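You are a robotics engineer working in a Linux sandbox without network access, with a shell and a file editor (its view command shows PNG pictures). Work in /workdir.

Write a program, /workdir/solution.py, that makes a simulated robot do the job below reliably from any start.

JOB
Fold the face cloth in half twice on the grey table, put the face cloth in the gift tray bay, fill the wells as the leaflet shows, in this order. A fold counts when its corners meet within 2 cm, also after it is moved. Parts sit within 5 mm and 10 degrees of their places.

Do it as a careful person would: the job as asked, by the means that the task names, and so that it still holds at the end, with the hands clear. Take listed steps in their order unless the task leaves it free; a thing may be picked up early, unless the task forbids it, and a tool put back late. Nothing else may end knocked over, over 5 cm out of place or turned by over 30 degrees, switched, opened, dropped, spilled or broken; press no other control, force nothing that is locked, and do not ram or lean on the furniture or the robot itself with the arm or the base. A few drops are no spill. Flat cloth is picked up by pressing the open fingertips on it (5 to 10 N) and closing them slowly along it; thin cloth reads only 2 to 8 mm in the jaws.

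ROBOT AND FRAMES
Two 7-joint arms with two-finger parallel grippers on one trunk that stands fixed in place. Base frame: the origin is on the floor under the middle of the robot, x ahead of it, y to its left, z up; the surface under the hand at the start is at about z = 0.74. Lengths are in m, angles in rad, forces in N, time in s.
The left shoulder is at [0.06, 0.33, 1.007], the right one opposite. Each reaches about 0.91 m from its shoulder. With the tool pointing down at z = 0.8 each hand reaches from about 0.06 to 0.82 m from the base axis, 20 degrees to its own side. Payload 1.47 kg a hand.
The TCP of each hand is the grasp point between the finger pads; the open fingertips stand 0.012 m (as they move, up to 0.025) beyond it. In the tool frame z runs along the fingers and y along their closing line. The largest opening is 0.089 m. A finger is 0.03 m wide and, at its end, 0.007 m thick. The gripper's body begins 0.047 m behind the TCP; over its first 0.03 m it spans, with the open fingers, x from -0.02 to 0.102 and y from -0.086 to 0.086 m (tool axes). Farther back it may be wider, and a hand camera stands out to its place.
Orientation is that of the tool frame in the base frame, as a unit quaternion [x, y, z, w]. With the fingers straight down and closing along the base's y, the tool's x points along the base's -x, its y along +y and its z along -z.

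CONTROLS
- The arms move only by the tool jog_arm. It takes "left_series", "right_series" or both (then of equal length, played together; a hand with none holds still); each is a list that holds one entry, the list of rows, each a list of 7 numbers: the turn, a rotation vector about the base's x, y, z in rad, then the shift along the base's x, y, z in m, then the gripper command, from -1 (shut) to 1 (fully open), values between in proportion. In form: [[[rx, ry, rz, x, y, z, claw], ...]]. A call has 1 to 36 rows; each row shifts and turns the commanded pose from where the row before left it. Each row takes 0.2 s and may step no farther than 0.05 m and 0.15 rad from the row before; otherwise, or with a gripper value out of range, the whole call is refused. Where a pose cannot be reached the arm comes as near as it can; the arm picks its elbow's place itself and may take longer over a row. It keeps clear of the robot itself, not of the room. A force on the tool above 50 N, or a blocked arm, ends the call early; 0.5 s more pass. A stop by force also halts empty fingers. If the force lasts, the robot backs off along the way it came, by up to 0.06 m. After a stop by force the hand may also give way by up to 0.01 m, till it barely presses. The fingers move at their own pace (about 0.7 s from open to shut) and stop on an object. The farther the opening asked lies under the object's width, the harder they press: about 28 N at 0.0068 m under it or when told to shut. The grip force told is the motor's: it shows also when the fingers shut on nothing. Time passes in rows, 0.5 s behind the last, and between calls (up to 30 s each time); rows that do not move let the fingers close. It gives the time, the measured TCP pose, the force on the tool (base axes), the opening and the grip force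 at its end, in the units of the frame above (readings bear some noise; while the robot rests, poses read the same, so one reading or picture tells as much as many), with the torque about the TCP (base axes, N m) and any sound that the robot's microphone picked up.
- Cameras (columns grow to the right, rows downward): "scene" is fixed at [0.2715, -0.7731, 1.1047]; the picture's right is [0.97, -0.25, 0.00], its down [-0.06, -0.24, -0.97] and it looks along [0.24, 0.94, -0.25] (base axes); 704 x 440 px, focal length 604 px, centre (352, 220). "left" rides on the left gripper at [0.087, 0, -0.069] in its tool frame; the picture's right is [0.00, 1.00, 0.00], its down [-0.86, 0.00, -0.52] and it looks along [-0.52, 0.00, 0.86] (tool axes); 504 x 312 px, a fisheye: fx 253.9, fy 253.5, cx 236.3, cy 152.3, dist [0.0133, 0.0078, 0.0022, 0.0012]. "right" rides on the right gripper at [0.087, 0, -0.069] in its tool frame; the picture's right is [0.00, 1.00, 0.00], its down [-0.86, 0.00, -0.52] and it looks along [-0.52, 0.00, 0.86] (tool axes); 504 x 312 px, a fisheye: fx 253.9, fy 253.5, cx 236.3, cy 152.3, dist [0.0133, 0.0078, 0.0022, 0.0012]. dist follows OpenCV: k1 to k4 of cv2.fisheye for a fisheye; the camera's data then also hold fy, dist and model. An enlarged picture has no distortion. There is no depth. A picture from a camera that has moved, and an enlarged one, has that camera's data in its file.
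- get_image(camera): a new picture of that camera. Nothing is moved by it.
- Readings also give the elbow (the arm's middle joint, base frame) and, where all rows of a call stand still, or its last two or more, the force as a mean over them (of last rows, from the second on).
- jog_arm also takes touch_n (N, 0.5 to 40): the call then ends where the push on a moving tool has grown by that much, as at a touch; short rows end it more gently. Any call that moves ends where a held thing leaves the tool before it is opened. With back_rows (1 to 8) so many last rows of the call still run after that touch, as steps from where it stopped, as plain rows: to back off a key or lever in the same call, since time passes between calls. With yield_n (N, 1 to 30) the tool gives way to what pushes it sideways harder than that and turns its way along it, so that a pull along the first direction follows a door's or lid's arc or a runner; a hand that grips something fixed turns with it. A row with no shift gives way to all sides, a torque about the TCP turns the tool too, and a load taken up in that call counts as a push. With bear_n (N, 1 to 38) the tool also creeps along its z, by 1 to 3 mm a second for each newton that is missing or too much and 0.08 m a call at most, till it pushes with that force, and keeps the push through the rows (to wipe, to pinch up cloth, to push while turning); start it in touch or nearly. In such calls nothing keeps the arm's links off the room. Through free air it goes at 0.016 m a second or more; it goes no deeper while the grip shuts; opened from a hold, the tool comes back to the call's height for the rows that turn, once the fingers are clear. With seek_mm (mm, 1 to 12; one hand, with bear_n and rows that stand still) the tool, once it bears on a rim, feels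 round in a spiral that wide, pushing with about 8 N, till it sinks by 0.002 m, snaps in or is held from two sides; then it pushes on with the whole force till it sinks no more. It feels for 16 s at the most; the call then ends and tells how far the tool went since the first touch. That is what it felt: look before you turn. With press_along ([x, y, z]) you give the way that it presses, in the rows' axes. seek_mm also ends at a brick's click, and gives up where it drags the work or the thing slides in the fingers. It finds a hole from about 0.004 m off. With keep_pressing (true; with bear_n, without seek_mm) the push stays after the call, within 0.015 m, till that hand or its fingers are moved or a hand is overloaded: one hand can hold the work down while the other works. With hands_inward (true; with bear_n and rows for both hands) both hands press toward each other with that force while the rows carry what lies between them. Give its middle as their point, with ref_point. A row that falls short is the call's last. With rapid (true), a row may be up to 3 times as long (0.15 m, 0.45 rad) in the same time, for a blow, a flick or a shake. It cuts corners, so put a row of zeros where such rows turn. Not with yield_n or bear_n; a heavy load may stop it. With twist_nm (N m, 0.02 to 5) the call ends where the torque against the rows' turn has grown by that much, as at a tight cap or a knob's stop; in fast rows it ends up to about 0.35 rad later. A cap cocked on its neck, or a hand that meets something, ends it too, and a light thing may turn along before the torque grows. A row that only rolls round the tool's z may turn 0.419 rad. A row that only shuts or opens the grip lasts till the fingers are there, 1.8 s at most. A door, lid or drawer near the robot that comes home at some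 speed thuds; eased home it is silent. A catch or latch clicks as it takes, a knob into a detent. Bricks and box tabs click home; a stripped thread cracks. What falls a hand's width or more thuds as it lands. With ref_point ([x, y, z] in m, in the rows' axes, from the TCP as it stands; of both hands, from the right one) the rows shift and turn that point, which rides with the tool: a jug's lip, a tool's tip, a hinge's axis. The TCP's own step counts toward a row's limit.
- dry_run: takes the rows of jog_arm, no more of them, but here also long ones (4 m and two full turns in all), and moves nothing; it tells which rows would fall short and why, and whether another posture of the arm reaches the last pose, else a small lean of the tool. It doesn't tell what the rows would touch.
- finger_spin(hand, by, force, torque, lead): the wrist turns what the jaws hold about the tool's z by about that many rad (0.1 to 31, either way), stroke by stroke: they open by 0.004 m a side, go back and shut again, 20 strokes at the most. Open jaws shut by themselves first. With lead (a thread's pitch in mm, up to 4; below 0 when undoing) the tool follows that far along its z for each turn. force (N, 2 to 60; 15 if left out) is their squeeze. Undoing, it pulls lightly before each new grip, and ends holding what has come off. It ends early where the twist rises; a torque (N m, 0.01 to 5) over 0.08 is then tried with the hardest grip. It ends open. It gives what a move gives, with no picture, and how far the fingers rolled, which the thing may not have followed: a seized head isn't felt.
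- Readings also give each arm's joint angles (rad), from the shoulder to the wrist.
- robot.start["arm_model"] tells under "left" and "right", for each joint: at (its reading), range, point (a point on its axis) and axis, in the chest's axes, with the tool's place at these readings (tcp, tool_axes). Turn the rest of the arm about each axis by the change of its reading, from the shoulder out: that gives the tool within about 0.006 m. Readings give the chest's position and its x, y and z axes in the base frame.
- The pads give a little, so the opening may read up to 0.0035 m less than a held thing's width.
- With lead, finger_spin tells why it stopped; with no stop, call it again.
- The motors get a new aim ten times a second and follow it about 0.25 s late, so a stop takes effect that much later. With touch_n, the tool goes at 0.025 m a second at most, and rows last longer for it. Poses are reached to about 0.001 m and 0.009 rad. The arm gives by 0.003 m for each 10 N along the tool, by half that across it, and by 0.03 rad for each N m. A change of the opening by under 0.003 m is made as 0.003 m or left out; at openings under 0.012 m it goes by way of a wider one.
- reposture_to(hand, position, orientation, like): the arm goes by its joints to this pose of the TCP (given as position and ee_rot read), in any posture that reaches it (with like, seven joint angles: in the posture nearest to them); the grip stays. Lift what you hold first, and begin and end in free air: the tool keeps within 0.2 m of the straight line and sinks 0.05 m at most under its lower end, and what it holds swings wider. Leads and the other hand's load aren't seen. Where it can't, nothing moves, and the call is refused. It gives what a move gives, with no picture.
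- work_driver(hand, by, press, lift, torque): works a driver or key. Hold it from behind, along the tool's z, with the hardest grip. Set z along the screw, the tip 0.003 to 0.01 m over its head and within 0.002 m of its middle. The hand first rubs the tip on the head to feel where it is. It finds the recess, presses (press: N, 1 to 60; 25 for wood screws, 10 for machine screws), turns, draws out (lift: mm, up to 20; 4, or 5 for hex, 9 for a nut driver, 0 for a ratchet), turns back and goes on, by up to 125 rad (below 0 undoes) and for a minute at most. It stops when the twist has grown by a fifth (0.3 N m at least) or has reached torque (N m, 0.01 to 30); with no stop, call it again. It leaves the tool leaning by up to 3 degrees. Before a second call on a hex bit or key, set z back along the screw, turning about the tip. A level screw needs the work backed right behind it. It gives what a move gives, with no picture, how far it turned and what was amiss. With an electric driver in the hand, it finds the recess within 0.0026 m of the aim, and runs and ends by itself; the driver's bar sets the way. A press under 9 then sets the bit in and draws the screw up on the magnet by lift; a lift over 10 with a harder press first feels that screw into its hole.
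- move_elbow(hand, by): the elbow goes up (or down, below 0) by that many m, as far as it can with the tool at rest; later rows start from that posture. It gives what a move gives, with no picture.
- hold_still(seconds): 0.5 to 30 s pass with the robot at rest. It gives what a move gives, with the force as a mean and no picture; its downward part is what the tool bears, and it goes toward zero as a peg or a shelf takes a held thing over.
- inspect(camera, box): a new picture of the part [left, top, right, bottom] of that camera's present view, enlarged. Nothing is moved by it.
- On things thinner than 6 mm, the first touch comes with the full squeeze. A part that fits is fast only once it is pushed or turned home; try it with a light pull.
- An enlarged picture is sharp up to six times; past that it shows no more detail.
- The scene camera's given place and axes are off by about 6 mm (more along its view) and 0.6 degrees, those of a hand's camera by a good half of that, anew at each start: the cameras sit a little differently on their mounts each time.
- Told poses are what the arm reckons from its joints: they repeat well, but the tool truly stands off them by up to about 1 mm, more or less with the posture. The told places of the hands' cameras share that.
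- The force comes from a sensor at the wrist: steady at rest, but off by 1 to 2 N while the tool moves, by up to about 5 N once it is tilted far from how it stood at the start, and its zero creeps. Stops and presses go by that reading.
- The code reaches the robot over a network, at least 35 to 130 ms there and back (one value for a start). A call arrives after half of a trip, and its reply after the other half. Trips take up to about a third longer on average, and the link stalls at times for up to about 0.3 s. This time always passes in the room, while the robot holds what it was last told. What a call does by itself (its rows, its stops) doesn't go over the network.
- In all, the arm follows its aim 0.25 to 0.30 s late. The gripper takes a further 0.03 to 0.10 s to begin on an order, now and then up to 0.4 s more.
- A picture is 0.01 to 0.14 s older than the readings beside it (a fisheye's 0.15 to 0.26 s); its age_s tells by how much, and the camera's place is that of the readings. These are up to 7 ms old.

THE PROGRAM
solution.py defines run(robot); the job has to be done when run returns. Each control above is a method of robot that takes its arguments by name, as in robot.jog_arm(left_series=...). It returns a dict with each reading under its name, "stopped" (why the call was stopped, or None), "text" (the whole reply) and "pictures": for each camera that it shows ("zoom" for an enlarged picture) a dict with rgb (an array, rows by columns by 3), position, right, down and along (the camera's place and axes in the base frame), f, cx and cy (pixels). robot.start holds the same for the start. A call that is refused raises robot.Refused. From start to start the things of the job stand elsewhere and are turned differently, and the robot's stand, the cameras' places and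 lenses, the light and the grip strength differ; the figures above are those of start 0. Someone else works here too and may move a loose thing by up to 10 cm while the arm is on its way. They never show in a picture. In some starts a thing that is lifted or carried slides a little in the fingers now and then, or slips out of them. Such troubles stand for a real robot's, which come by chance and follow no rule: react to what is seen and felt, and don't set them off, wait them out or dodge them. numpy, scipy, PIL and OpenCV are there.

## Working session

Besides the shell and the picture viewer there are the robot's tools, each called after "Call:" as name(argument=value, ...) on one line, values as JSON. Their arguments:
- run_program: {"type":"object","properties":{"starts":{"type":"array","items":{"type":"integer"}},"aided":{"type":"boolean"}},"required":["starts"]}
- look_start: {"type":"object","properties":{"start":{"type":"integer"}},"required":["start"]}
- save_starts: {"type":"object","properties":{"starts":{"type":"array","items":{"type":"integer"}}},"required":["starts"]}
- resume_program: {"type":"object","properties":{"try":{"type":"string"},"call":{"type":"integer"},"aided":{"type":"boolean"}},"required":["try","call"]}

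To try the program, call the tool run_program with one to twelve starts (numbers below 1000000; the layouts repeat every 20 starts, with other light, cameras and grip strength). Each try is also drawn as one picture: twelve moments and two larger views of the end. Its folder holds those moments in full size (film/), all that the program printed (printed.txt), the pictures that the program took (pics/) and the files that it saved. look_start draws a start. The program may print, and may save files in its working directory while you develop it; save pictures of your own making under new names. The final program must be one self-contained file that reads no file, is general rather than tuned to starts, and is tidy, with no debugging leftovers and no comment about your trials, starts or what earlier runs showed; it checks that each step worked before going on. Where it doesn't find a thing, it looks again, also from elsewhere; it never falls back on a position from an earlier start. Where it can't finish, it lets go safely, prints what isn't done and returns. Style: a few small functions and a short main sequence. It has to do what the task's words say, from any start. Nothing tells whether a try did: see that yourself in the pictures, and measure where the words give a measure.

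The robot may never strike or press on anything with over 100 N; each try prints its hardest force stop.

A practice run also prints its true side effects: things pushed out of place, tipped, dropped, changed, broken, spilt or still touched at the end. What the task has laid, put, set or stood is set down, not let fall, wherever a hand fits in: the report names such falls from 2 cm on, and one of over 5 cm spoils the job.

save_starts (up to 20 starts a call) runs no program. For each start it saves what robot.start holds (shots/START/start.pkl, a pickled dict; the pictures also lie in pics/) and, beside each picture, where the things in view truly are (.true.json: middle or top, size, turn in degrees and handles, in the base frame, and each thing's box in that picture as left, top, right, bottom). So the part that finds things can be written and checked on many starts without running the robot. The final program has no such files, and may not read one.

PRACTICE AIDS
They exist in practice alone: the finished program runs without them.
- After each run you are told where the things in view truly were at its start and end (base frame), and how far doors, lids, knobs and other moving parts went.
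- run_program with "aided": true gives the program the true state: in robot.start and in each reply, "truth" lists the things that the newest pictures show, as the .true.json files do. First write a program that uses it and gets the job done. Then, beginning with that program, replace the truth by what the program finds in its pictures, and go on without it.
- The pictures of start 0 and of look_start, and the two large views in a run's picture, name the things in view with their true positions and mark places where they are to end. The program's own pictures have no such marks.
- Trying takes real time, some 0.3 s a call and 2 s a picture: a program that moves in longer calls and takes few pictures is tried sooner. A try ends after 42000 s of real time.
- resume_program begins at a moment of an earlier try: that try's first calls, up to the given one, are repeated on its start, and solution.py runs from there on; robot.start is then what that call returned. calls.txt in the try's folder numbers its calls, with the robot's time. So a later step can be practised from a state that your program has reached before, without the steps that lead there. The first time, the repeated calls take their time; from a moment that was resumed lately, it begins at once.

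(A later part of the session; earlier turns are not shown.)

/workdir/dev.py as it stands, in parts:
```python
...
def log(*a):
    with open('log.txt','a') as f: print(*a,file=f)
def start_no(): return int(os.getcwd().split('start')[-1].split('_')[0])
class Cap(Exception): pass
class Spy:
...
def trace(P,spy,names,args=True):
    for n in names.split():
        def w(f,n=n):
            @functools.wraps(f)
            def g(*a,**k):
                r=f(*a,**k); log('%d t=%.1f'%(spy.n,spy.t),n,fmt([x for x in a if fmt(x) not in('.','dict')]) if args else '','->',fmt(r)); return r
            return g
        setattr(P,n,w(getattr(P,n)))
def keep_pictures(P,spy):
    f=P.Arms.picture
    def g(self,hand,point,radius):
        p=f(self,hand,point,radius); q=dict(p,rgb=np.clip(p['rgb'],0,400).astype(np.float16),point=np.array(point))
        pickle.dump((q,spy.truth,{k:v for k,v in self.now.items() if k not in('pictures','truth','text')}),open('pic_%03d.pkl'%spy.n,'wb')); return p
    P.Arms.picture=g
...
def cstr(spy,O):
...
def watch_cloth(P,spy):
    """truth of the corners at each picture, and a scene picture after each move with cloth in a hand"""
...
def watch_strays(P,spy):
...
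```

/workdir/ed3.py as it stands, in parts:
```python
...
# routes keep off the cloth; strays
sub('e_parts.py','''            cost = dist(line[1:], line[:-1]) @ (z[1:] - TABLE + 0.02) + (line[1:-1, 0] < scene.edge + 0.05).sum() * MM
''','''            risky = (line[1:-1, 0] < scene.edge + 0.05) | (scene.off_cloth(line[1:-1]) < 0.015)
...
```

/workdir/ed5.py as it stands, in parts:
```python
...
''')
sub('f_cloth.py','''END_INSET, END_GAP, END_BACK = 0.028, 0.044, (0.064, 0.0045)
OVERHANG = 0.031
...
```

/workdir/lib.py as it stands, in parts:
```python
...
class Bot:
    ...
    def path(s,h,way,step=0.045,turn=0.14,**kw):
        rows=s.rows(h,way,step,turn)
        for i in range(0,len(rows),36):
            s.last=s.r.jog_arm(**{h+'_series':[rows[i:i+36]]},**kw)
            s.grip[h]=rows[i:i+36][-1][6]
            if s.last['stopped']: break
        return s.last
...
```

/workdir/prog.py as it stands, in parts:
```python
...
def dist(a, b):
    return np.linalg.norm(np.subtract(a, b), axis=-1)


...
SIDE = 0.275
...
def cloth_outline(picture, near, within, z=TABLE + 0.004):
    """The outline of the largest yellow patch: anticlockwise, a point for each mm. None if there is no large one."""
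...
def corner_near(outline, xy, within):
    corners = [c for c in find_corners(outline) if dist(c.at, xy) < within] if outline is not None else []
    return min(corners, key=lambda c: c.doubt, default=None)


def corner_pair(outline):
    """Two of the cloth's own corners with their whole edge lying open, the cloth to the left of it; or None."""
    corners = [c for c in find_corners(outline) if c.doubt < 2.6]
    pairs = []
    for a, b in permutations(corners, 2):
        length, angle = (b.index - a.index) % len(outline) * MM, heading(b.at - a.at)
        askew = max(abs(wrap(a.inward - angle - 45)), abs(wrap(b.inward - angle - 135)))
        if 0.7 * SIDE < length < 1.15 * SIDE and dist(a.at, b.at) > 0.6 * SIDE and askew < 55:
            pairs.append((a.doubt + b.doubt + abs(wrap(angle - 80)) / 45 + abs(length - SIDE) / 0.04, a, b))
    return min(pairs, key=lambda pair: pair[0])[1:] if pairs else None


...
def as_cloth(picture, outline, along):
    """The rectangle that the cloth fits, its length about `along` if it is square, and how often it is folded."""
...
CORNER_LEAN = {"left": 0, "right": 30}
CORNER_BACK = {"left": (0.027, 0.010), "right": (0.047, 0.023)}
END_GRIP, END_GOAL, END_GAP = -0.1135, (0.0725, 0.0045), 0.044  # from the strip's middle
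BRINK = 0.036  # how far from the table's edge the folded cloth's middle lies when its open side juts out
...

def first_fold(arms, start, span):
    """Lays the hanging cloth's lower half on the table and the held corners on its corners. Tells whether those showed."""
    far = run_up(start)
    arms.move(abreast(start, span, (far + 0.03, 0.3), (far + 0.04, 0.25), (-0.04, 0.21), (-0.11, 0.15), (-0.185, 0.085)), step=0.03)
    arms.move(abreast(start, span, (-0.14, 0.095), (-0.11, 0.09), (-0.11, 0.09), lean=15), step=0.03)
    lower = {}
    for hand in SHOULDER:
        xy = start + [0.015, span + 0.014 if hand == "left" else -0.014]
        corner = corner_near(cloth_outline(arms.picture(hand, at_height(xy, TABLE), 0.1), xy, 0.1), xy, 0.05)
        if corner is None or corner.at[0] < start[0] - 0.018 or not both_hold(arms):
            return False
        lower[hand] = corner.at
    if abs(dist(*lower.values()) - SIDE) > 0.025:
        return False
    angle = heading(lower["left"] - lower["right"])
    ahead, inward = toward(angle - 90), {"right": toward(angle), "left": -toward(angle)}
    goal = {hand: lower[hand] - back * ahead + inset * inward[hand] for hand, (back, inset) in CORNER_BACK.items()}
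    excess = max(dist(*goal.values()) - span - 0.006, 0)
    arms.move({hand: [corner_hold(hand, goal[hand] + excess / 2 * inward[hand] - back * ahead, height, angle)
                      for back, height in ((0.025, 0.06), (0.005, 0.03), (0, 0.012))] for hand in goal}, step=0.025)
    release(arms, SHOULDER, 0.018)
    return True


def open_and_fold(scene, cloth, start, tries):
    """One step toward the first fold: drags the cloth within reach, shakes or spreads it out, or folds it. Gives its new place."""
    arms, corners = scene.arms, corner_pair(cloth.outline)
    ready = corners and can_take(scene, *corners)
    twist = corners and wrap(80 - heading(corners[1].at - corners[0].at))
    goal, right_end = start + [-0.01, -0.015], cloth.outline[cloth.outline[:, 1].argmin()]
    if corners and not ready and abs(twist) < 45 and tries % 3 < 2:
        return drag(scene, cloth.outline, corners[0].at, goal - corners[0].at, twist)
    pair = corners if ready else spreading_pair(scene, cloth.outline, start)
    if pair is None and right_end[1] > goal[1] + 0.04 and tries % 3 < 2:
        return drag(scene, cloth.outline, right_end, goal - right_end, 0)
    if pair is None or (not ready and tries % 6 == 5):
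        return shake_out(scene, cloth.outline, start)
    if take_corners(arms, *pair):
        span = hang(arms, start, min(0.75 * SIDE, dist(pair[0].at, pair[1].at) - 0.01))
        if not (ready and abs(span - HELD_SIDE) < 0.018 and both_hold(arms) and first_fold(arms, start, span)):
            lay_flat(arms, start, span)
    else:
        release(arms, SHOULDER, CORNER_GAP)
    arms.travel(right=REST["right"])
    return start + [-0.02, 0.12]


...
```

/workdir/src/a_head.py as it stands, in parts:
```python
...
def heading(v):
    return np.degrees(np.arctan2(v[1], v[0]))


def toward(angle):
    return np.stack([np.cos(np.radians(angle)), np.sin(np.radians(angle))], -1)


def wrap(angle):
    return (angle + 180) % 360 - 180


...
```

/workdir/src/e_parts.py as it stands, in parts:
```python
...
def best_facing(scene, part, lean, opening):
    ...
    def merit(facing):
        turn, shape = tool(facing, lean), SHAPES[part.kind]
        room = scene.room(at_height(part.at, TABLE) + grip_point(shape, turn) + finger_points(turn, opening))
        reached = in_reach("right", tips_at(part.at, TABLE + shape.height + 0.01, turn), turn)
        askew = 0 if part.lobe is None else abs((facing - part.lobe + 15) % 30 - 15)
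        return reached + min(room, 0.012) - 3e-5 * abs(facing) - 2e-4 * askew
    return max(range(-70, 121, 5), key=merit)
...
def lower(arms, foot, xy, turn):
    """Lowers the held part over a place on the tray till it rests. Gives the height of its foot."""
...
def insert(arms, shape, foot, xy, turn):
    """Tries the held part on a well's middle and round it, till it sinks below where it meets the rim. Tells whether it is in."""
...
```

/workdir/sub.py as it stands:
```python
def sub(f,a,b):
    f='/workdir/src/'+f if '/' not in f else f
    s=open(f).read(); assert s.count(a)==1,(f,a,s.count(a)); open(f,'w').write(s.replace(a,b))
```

```bash
cd /workdir; for s in 124 137 168 131 133; do echo == $s; grep -E "cloth folds 2|take_open|lay_in" runs/029_start$s/log.txt | cut -c1-190; done; cat runs/029_start120/solution.py
```

```text
== 124
98 t=159 cloth folds 2 rag 0 L148 W143 a91 | at -216,249: 0,-9,4 1,1,23 2,11,17 -1,-4,10 SPREAD 20/23 open 0.28 top 34
106 t=173 cloth folds 2 rag 0 L148 W142 a-180 | at -392,443: 9,0,3 -1,1,23 -11,1,17 4,-2,10 SPREAD 20/24 open 0.28 top 33
113 t=186.5 take_open_side  -> True
119 t=204 cloth folds 2 rag 0 L150 W147 a90 | at -23,-160: -7,-1,7 6,-7,28 4,7,22 -2,0,15 SPREAD 14/25 open 0.27 top 38
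== 137
92 t=143 cloth folds 2 rag 0 L148 W143 a92 | at -223,257: 2,-8,4 -2,2,23 4,8,19 -3,-2,11 SPREAD 16/22 open 0.27 top 35
100 t=156 cloth folds 2 rag 0 L148 W141 a-180 | at -390,383: 9,1,3 -2,-2,22 -8,3,18 2,-3,10 SPREAD 17/22 open 0.26 top 33
107 t=169.6 take_open_side  -> True
113 t=185 cloth folds 2 rag 0 L150 W147 a91 | at -25,-158: -9,1,7 6,-7,26 7,5,21 -3,2,14 SPREAD 17/25 open 0.27 top 37
== 168
92 t=140 cloth folds 2 rag 0 L147 W143 a91 | at -224,256: 1,-5,4 1,-2,24 3,6,19 -6,-1,9 SPREAD 11/20 open 0.27 top 34
100 t=153 cloth folds 2 rag 0 L147 W141 a-180 | at -394,433: 5,1,2 1,1,21 -7,4,16 0,-5,6 SPREAD 12/19 open 0.28 top 33
107 t=166.9 take_open_side  -> True
116 t=189 cloth folds 2 rag 0 L147 W147 a92 | at -24,-156: -4,2,7 4,-10,26 4,2,22 -3,6,14 SPREAD 17/23 open 0.26 top 36
== 131
92 t=147 cloth folds 2 rag 0 L147 W141 a93 | at -226,258: 3,-7,4 -1,-1,23 4,6,19 -4,0,10 SPREAD 13/20 open 0.27 top 38
100 t=161 cloth folds 2 rag 0 L148 W139 a-180 | at -395,434: 7,3,2 0,-1,21 -7,4,16 -1,-4,8 SPREAD 14/20 open 0.27 top 34
107 t=173.6 take_open_side  -> True
113 t=189 cloth folds 2 rag 0 L150 W143 a90 | at -21,-158: 0,-3,8 0,-6,27 3,5,22 -4,4,14 SPREAD 11/19 open 0.27 top 39
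== 133
92 t=140 cloth folds 2 rag 0 L147 W140 a91 | at -225,245: 3,-4,4 -2,-3,24 1,7,20 -1,0,13 SPREAD 11/20 open 0.27 top 36
100 t=153 cloth folds 2 rag 0 L146 W139 a-180 | at -394,384: 5,3,1 4,-3,22 -7,1,17 0,-1,10 SPREAD 12/21 open 0.26 top 33
107 t=167.2 take_open_side  -> True
113 t=182 cloth folds 2 rag 0 L149 W144 a92 | at -18,-160: 2,-2,7 -2,-8,27 0,6,23 2,2,17 SPREAD 14/21 open 0.26 top 35
import sys; sys.path.insert(0,'/workdir')
import functools, traceback
import prog as P, dev
from dev import *
def run(robot):
    spy=Spy(robot); s=start_no(); spy.cap=950 if s%20==14 else 750
    keep_pictures(P,spy); watch_cloth(P,spy); watch_strays(P,spy); watch_parts(P,spy)
    lc=P.look_at_cloth
    def look(scene,near,along):
        c=lc(scene,near,along); log('%d t=%.0f cloth folds %d rag %d L%d W%d a%d |'%(spy.n,spy.t,c.folds,c.ragged,c.length*1000,c.width*1000,c.along),cstr(spy,spy.O)); return c
    P.look_at_cloth=look
    cn=P.corner_near
    def corner_near(o,xy,w):
        c=cn(o,xy,w)
        if w>.03: log('   lower',spy.n,None if c is None else np.rint((c.at-xy)*1000+[15,0]),None if c is None else round(c.doubt,1),cstr(spy,spy.O))
        return c
    P.corner_near=corner_near
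    trace(P,spy,'shake_out drag take_corners hang first_fold lay_flat second_fold smooth take_open_side make_room',args=False)
    if s in (168,): induce(P,spy,s,1,2)
    try: P.run(spy)
    except Cap: log('CAP')
    except Exception: log(traceback.format_exc())
    report(P,spy); log('cloth',cstr(spy,spy.O))
```

```bash
cd /workdir; cat > t46.py <<'E'
import glob,re,sys,pickle,numpy as np, prog as P
np.set_printoptions(suppress=True,linewidth=200,precision=2)
rows=[]
for d in sorted(sum([glob.glob('runs/%s_start*'%r) for r in sys.argv[1:]],[])):
    L=[l for l in open(d+'/log.txt') if ' cloth folds' in l]
    def load(l):
        n=int(l.split()[0]); p,tr,now=pickle.load(open(d+'/pic_%03d.pkl'%n,'rb')); p['rgb']=p['rgb'].astype(np.float32)
        return n,p,np.array([t for t in tr if t['name']=='face cloth'][0]['own_corners'])
    i=[k for k,l in enumerate(L) if 'folds 1 rag 0' in l]
    if not i or i[-1]+1>=len(L): continue
    n,p,c=load(L[i[-1]]); o=P.cloth_outline(p,p['point'][:2],.27,P.TABLE+.01); s=P.as_cloth(p,o,90)
    A=np.array([P.toward(s.along-90),P.toward(s.along)]); q=(c[:,:2]-s.middle)@A.T*1000
    n2,p2,c2=load(L[i[-1]+1]); q2=(c2[:,:2]-s.middle)@A.T*1000
    left=np.argsort(-q[:,1])[:2]; bl=left[c2[left,2].argmin()]; tl=left[c2[left,2].argmax()]
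    br=[k for k in range(4) if k not in left and (k-bl)%2][0]; tr=6-bl-tl-br
    loc=(o-s.middle)@A.T*1000
    def ends(a,b):
        m=loc[(loc[:,0]>a)&(loc[:,0]<b)&(abs(loc[:,1])>100)]; return np.median(m[m[:,1]<0,1]),np.median(m[m[:,1]>0,1])
    far=loc[loc[:,0]>30]
    e=ends(25,55); m=ends(-15,15); nn=ends(-55,-25)
    fe=loc[(loc[:,0]>40)&(abs(loc[:,1])<115)]; k=np.polyfit(fe[:,1],fe[:,0],1)
    rows.append([*(q2[br]-q2[bl]),*(q2[tr]-q2[bl]),far[:,1].min(),far[:,1].max(),*e,*m,*nn,np.degrees(k[0]),k[1],*q[bl],*q[br],*(q[tr]-q[br]),*(q[tl]-q[bl])])
    print(d[5:].replace('_start',' ').ljust(8),np.round(rows[-1],0).astype(int)[:14],round(rows[-1][12],1))
r=np.array(rows); np.save('t46.npy',r)
def fit(y,*xs):
    X=np.c_[np.ones(len(y)),*xs]; b=np.linalg.lstsq(X,y,rcond=None)[0]; return b,round((y-X@b).std(),2),round(y.std(),2)
for name,y in(('D',r[:,1]),('3rd y',r[:,3]),('mean',(r[:,1]+r[:,3])/2)):
    print(name,'ext',fit(y,(r[:,4]+r[:,5])/2),'med',fit(y,(r[:,6]+r[:,7])/2),'both',fit(y,r[:,6],r[:,7]),'true',fit(y,(r[:,15]+r[:,17])/2))
for name,y in(('tx',r[:,0]),('3x',r[:,2])): print(name,fit(y,r[:,12]),fit(y,r[:,12],r[:,13]),fit(y,r[:,14]-r[:,16]))
print('mean ext',((r[:,4]+r[:,5])/2).mean(),'med',((r[:,6]+r[:,7])/2).mean())
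E
python t46.py 029 030
```

```text
029 114  [   5    5   -1   18 -138  140 -138  139 -139  139 -139  138    1   67] 0.8
029 120  [  -4   12    2   17 -145  145 -145  145 -144  144 -143  143    0   70] -0.4
029 122  [  -5   10    1   14 -143  144 -143  143 -142  141 -140  141    0   69] -0.3
029 124  [   2   10    3   20 -142  142 -142  142 -141  141 -140  140    0   69] -0.2
029 131  [  -4    6    2   13 -142  143 -142  142 -141  142 -140  140   -1   68] -0.8
029 133  [  -5    1   -1   11 -141  142 -141  142 -140  141 -140  140    0   69] 0.0
029 134  [   2    6   -3   15 -140  143 -140  143 -141  140 -142  140    1   68] 1.0
029 135  [  -5    8    0   18 -142  143 -142  143 -142  142 -141  141    0   70] 0.2
029 137  [  -3   10    3   16 -144  144 -144  143 -143  144 -141  142   -1   69] -0.8
029 138  [  -5   15    8   20 -144  143 -144  142 -145  144 -144  146   -1   70] -0.7
029 154  [  -1    4   -6   13 -140  140 -140  140 -138  138 -138  136    0   69] 0.1
029 168  [   0    3    3   11 -141  142 -141  141 -141  141 -141  141    0   69] -0.1
030 120  [  -1    9    6   15 -145  145 -145  144 -144  144 -143  144   -1   70] -0.7
030 122  [  -4    6    2   14 -143  144 -143  143 -142  143 -141  141   -1   69] -0.6
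030 124  [  -3   11    1   17 -144  143 -143  143 -142  142 -140  141    0   69] -0.5
030 131  [  -6    5    2   12 -142  143 -141  142 -141  142 -140  140   -1   68] -1.0
030 135  [  -5   12    2   16 -144  145 -144  144 -143  143 -141  142    0   69] -0.3
030 137  [  -5    6    1   14 -144  144 -144  143 -143  143 -141  142   -1   69] -0.6
030 138  [  -3   15   10   21 -145  144 -145  144 -145  144 -143  145    0   70] -0.2
030 161  [  -6    5    2   11 -143  144 -143  144 -143  143 -141  142   -1   69] -0.5
030 163  [  -3    5    1   13 -142  142 -142  142 -142  142 -141  141    0   69] -0.2
030 166  [  -3    5    4   13 -145  145 -144  145 -144  143 -142  143    0   70] -0.2
030 167  [  -7    6    0   13 -144  144 -143  144 -143  143 -142  143   -1   69] -0.6
030 168  [  -3    5    4   12 -144  144 -143  143 -143  143 -141  143   -1   69] -0.8
D ext (array([ 8.94, -5.65]), np.float64(3.05), np.float64(3.65)) med (array([ 8.31, -5.22]), np.float64(3.06), np.float64(3.65)) both (array([-127.45,   -2.32,   -1.37]), np.float64(2.78), np.float64(3.65)) true (array([-0.28, -1.79]), np.float64(2.79), np.float64(3.65))
3rd y ext (array([15.56, -3.22]), np.float64(2.74), np.float64(2.97)) med (array([15.17, -2.74]), np.float64(2.78), np.float64(2.97)) both (array([28.28, -1.4 , -1.49]), np.float64(2.78), np.float64(2.97)) true (array([12.75, -0.46]), np.float64(2.9), np.float64(2.97))
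mean ext (array([12.25, -4.44]), np.float64(2.72), np.float64(3.14)) med (array([11.74, -3.98]), np.float64(2.75), np.float64(3.14)) both (array([-49.58,  -1.86,  -1.43]), np.float64(2.69), np.float64(3.14)) true (array([ 6.23, -1.13]), np.float64(2.77), np.float64(3.14))
tx (array([-1.72,  3.89]), np.float64(2.08), np.float64(2.77)) (array([89.3 ,  3.54, -1.32]), np.float64(1.87), np.float64(2.77)) (array([ 2.29, -0.68]), np.float64(1.66), np.float64(2.77))
3x (array([ 0.73, -3.84]), np.float64(2.76), np.float64(3.3)) (array([-98.73,  -3.46,   1.44]), np.float64(2.58), np.float64(3.3)) (array([-2.61,  0.59]), np.float64(2.68), np.float64(3.3))
mean ext 0.23745221949723394 med 0.1371123477337092
```

```bash
cd /workdir; cat > t47.py <<'E'
import glob,re,sys,pickle,numpy as np, prog as P
from scipy.spatial.transform import Rotation as R
rows=[]
for d in sorted(sum([glob.glob('runs/%s_start*'%r) for r in sys.argv[1:]],[])):
    L=[l for l in open(d+'/log.txt') if ' cloth folds' in l]
    i=[k for k,l in enumerate(L) if 'folds 1 rag 0' in l]
    if not i: continue
    n=int(L[i[-1]].split()[0]); files=[f for f in sorted(glob.glob(d+'/pic_*.pkl')) if int(f[-7:-4])<=n][-6:]
    data=[pickle.load(open(f,'rb')) for f in files]
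    for q in data: q[0]['rgb']=q[0]['rgb'].astype(np.float32)
    p=data[0][0]; pair=P.corner_pair(P.cloth_outline(p,p['point'][:2],.27,P.TABLE+.01)); data=data[1:]
    if pair is None: print(d,'no pair'); continue
    ang=P.heading(pair[1].at-pair[0].at)
    cs=[np.array([t for t in tr if t['name']=='face cloth'][0]['own_corners']) for _,tr,_ in data]
    pose=lambda now,h:(np.array(now[h+'_position']),R.from_quat(now[h+'_ee_rot']).as_matrix())
    now=data[2][2]; out=[]
    for h,k in(('right',0),('left',1)):
        p=data[k][0]; at=p['point'][:2]
        c=P.corner_near(P.cloth_outline(p,at,.1),at,.02)
        t,T=pose(now,h); tip=t+T[:,2]*.0245
        j=np.linalg.norm(cs[2]-tip,axis=1).argmin(); lo=[m for m in range(4) if (m-j)%2 and cs[2][m,2]<.76]; lo=min(lo,key=lambda m:cs[2][m,2])
        out+=[P.wrap(pair[k].inward-ang-45-90*k),P.wrap(c.inward-ang-45-90*k),*((cs[4][j]-cs[4][lo])[:2]*1000)]
    print(d[5:].ljust(14),np.rint(out).astype(int)); rows.append(out)
r=np.array(rows); r=r[r[:,6]<15]
for k in (0,1):
    b=np.polyfit(r[:,k],r[:,2],1); print(b,(r[:,2]-np.polyval(b,r[:,k])).std())
b=np.polyfit(r[:,4],r[:,6],1); print(b,(r[:,6]-np.polyval(b,r[:,4])).std())
E
python t47.py 028 029 030
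```

```text
028_start14    [ -2  -2 -23  11   4   0  24  12]
028_start181   [-1 -1 -9  5  2  1 -9  0]
028_start187   [ -2  -1 -29   7   4   1  26   3]
028_start191   [  0  -1 -17   7   0   1  -6   1]
028_start196   [ -6  -5 -16  13   5   3 -14   3]
028_start198   [-30 -35  -4   5  18  16  -8   1]
028_start34    [ -5  -5 -12   9   6   3  -8   1]
028_start74    [ -1  -1 -26  11   3   1  25  14]
028_start94    [-24 -24   0   7   3   4  -8   2]
029_start114   [-29 -29  -3   4   6   5  -6   2]
029_start120   [-36 -40   8  14  16  16  -4   6]
029_start122   [-37 -41   8  14  17  17  -3   7]
029_start124   [-38 -46   5   9  18  18  -3   4]
029_start131   [-38 -41   8  15  16  16  -8   6]
029_start133   [-36 -42   7   9  16  15  -4   4]
029_start134   [-29 -30  -3   7   5   5 -11   3]
029_start135   [-37 -44   6   7  17  18  -2   2]
029_start137   [-37 -41   8  14  17  17  -6   5]
029_start138   [-37 -40  12  12  17  16  -3   4]
029_start154   [  0   1 -14  12   2   1  -4   4]
029_start168   [-33 -37   4  10  15  14  -8   4]
030_start120   [-38 -43   8  14  18  18  -3   5]
030_start122   [-35 -40   9  15  16  15  -8   7]
030_start124   [-38 -43   7  13  18  18  -5   5]
030_start131   [-36 -39   8  14  15  15  -8   4]
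030_start135   [-38 -43   9  14  18  17  -4   6]
030_start137   [-37 -41   8  14  17  16  -6   6]
030_start138   [-37 -39  12  13  17  17  -1   5]
030_start161   [-38 -42   9  13  17  17  -5   4]
030_start163   [-36 -39   5   9  16  16  -5   3]
030_start166   [-38 -43   8  13  18  17   1   7]
030_start167   [-37 -43   9  14  18  18  -6   4]
030_start168   [-36 -39   8  15  16  16  -6   5]
[ -0.61951184 -15.58622629] 2.8749576819955376
[ -0.53812681 -14.96829947] 3.026610001319034
[ 0.25647216 -9.09969449] 2.562537589976242
```

```bash
cd /workdir; grep -h "^END" runs/032_start*/log.txt runs/029_start*/log.txt | grep -o "/y-\?[0-9]*" | tr -d '/y' | sort -n | uniq -c | tr '\n' ';'; cat runs/032_start5/solution.py
```

```text
      2 -10;      4 -9;      4 -8;      1 -7;      6 -5;      6 -4;      7 -3;     17 -2;     21 -1;     19 0;     19 1;     22 2;      9 3;      3 4;      2 7;      1 8;      1 10;import sys; sys.path.insert(0,'/workdir')
import functools, traceback
import prog as P, dev
from dev import *
from prog import *
def run(robot):
    spy=Spy(robot); s=start_no(); spy.cap=620; rng=np.random.default_rng(s)
    keep_pictures(P,spy); watch_cloth(P,spy); watch_strays(P,spy)
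    def cloth_into_bay(scene):
        look_at_cloth(scene,np.array([scene.edge+.2,scene.tray[1]+.39]),90); scene.arms.travel(left=REST['left']); return True
    P.cloth_into_bay=cloth_into_bay
    todo=set(rng.choice(6,3,False)) if s>=180 else set(); cur=[None]
    fl=P.fill
    def fill(scene,well): cur[0]=WELLS.index(well); return fl(scene,well)
    P.fill=fill
    ins=P.insert
    def insert(arms,shape,foot,xy,turn):
        if cur[0] not in todo: return ins(arms,shape,foot,xy,turn)
        todo.discard(cur[0]); a=rng.choice([0,180,90,270,45,135]) if facing_and_lean(turn)[1]<3 else 0
        t2=Rotation.from_rotvec(np.radians(19)*at_height(toward(a-90),0)).as_matrix()@turn; at=xy+rng.uniform(.001,.003)*toward(a)
        arms.move({'right':[foot_at(foot,at,FOAM+.012,t2),Via()]},step=.02); arms.move({'right':[foot_at(foot,at,FLOOR,t2)]},touch_n=2)
        log('   COCK',a,'foot z %.1f'%((foot_place(arms,foot)[2]-FLOOR)*1000)); return True
    P.insert=insert
    watch_parts(P,spy)
    ph=P.press_home
    def tr(well,scene):
        spy.get_image(camera='right'); t=nearest(spy,well.kind,on_tray(scene.tray,well.at))
        return '?' if t is None else 'z%.1f tilt %d'%(t['centre'][2]*1000-744-well.shape.height*500,t['tilt'])
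    def press_home(scene,well):
        before=tr(well,scene); n0=spy.n; zs=[]; m=P.Arms.move
        def mv(self,ways,**k):
            r=m(self,ways,**k)
            if 'touch_n' in k or 'bear_n' in k:
                tcp,turn=self.pose('right'); zs.append('%.1f(%.0fN)'%((tcp[2]+turn[2,2]*tip_length(.01)-.015*abs(turn[2,0])-FLOOR-well.shape.height)*1000,self.now['right_ft_force'][2]))
            return r
        P.Arms.move=mv
        try: r=ph(scene,well)
        finally: P.Arms.move=m
        log('   PRESS',well.kind,'lean %d'%facing_and_lean(scene.arms.pose('right')[1])[1],before,'|',*zs,r,'|',tr(well,scene) if len(zs)>1 or 'tilt 0' not in before else ''); return r
    P.press_home=press_home
    try: P.run(spy)
    except Cap: log('CAP')
    except Exception: log(traceback.format_exc())
    report(P,spy)
```

```bash
cd /workdir; cp -r src src_032; cat > ed6.py <<'E'
from sub import sub
sub('f_cloth.py','''def corner_pair(outline):''','''def askew(right, left):
    """By how much each of two corners is turned from lying square to the line between them."""
    angle = heading(left.at - right.at)
    return {"right": wrap(right.inward - angle - 45), "left": wrap(left.inward - angle - 135)}


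def corner_pair(outline):''')
sub('f_cloth.py','''        askew = max(abs(wrap(a.inward - angle - 45)), abs(wrap(b.inward - angle - 135)))
        if 0.7 * SIDE < length < 1.15 * SIDE and dist(a.at, b.at) > 0.6 * SIDE and askew < 55:''','''        if 0.7 * SIDE < length < 1.15 * SIDE and dist(a.at, b.at) > 0.6 * SIDE and max(map(abs, askew(a, b).values())) < 55:''')
sub('f_cloth.py','''CORNER_BACK = {"left": (0.027, 0.010), "right": (0.047, 0.023)}
''','''# Where a held corner is let go, from the one below it: how far back, how much more per degree that it lay askew, how far inward.
CORNER_GOAL = {"left": (0.024, 0.00025, 0.010), "right": (0.0275, -0.0006, 0.023)}
''')
sub('f_cloth.py','def first_fold(arms, start, span):','def first_fold(arms, start, span, skews):')
sub('f_cloth.py','''    goal = {hand: lower[hand] - back * ahead + inset * inward[hand] for hand, (back, inset) in CORNER_BACK.items()}
''','''    goal = {hand: lower[hand] - (back + max(rate * skews[hand], 0)) * ahead + inset * inward[hand]
            for hand, (back, rate, inset) in CORNER_GOAL.items()}
''')
sub('f_cloth.py','first_fold(arms, start, span)):','first_fold(arms, start, span, askew(*pair))):')
sub('f_cloth.py','(0.0725, 0.0045)','(0.0765, 0.0045)')
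sub('e_parts.py','''        askew = 0 if part.lobe is None else abs((facing - part.lobe + 15) % 30 - 15)
        return reached + min(room, 0.012) - 3e-5 * abs(facing) - 2e-4 * askew''','''        off_lobe = 0 if part.lobe is None else abs((facing - part.lobe + 15) % 30 - 15)
        return reached + 2 * min(room, 0.004) + min(room, 0.012) - 3e-5 * abs(facing) - 6e-4 * off_lobe''')
E
python ed6.py; sh build.sh
cat > solution.py <<'E'
import sys; sys.path.insert(0,'/workdir')
import functools, traceback
import prog as P, dev
from dev import *
from prog import *
def run(robot):
    spy=Spy(robot); s=start_no(); spy.cap=520 if s%20==14 else 330
    keep_pictures(P,spy); watch_cloth(P,spy); watch_strays(P,spy)
    lc=P.look_at_cloth
    def look(scene,near,along):
        c=lc(scene,near,along); log('%d t=%.0f cloth folds %d rag %d L%d W%d a%d |'%(spy.n,spy.t,c.folds,c.ragged,c.length*1000,c.width*1000,c.along),cstr(spy,spy.O),'edge %.1f'%((scene.edge-spy.O[0])*1000))
        if c.middle[1]<spy.O[1]-.15: raise Cap()
        return c
    P.look_at_cloth=look
    trace(P,spy,'shake_out drag take_corners hang first_fold lay_flat second_fold smooth take_open_side make_room',args=False)
    try: P.run(spy)
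    except Cap: log('CAP')
    except Exception: log(traceback.format_exc())
E
```

```text
(no output)
```

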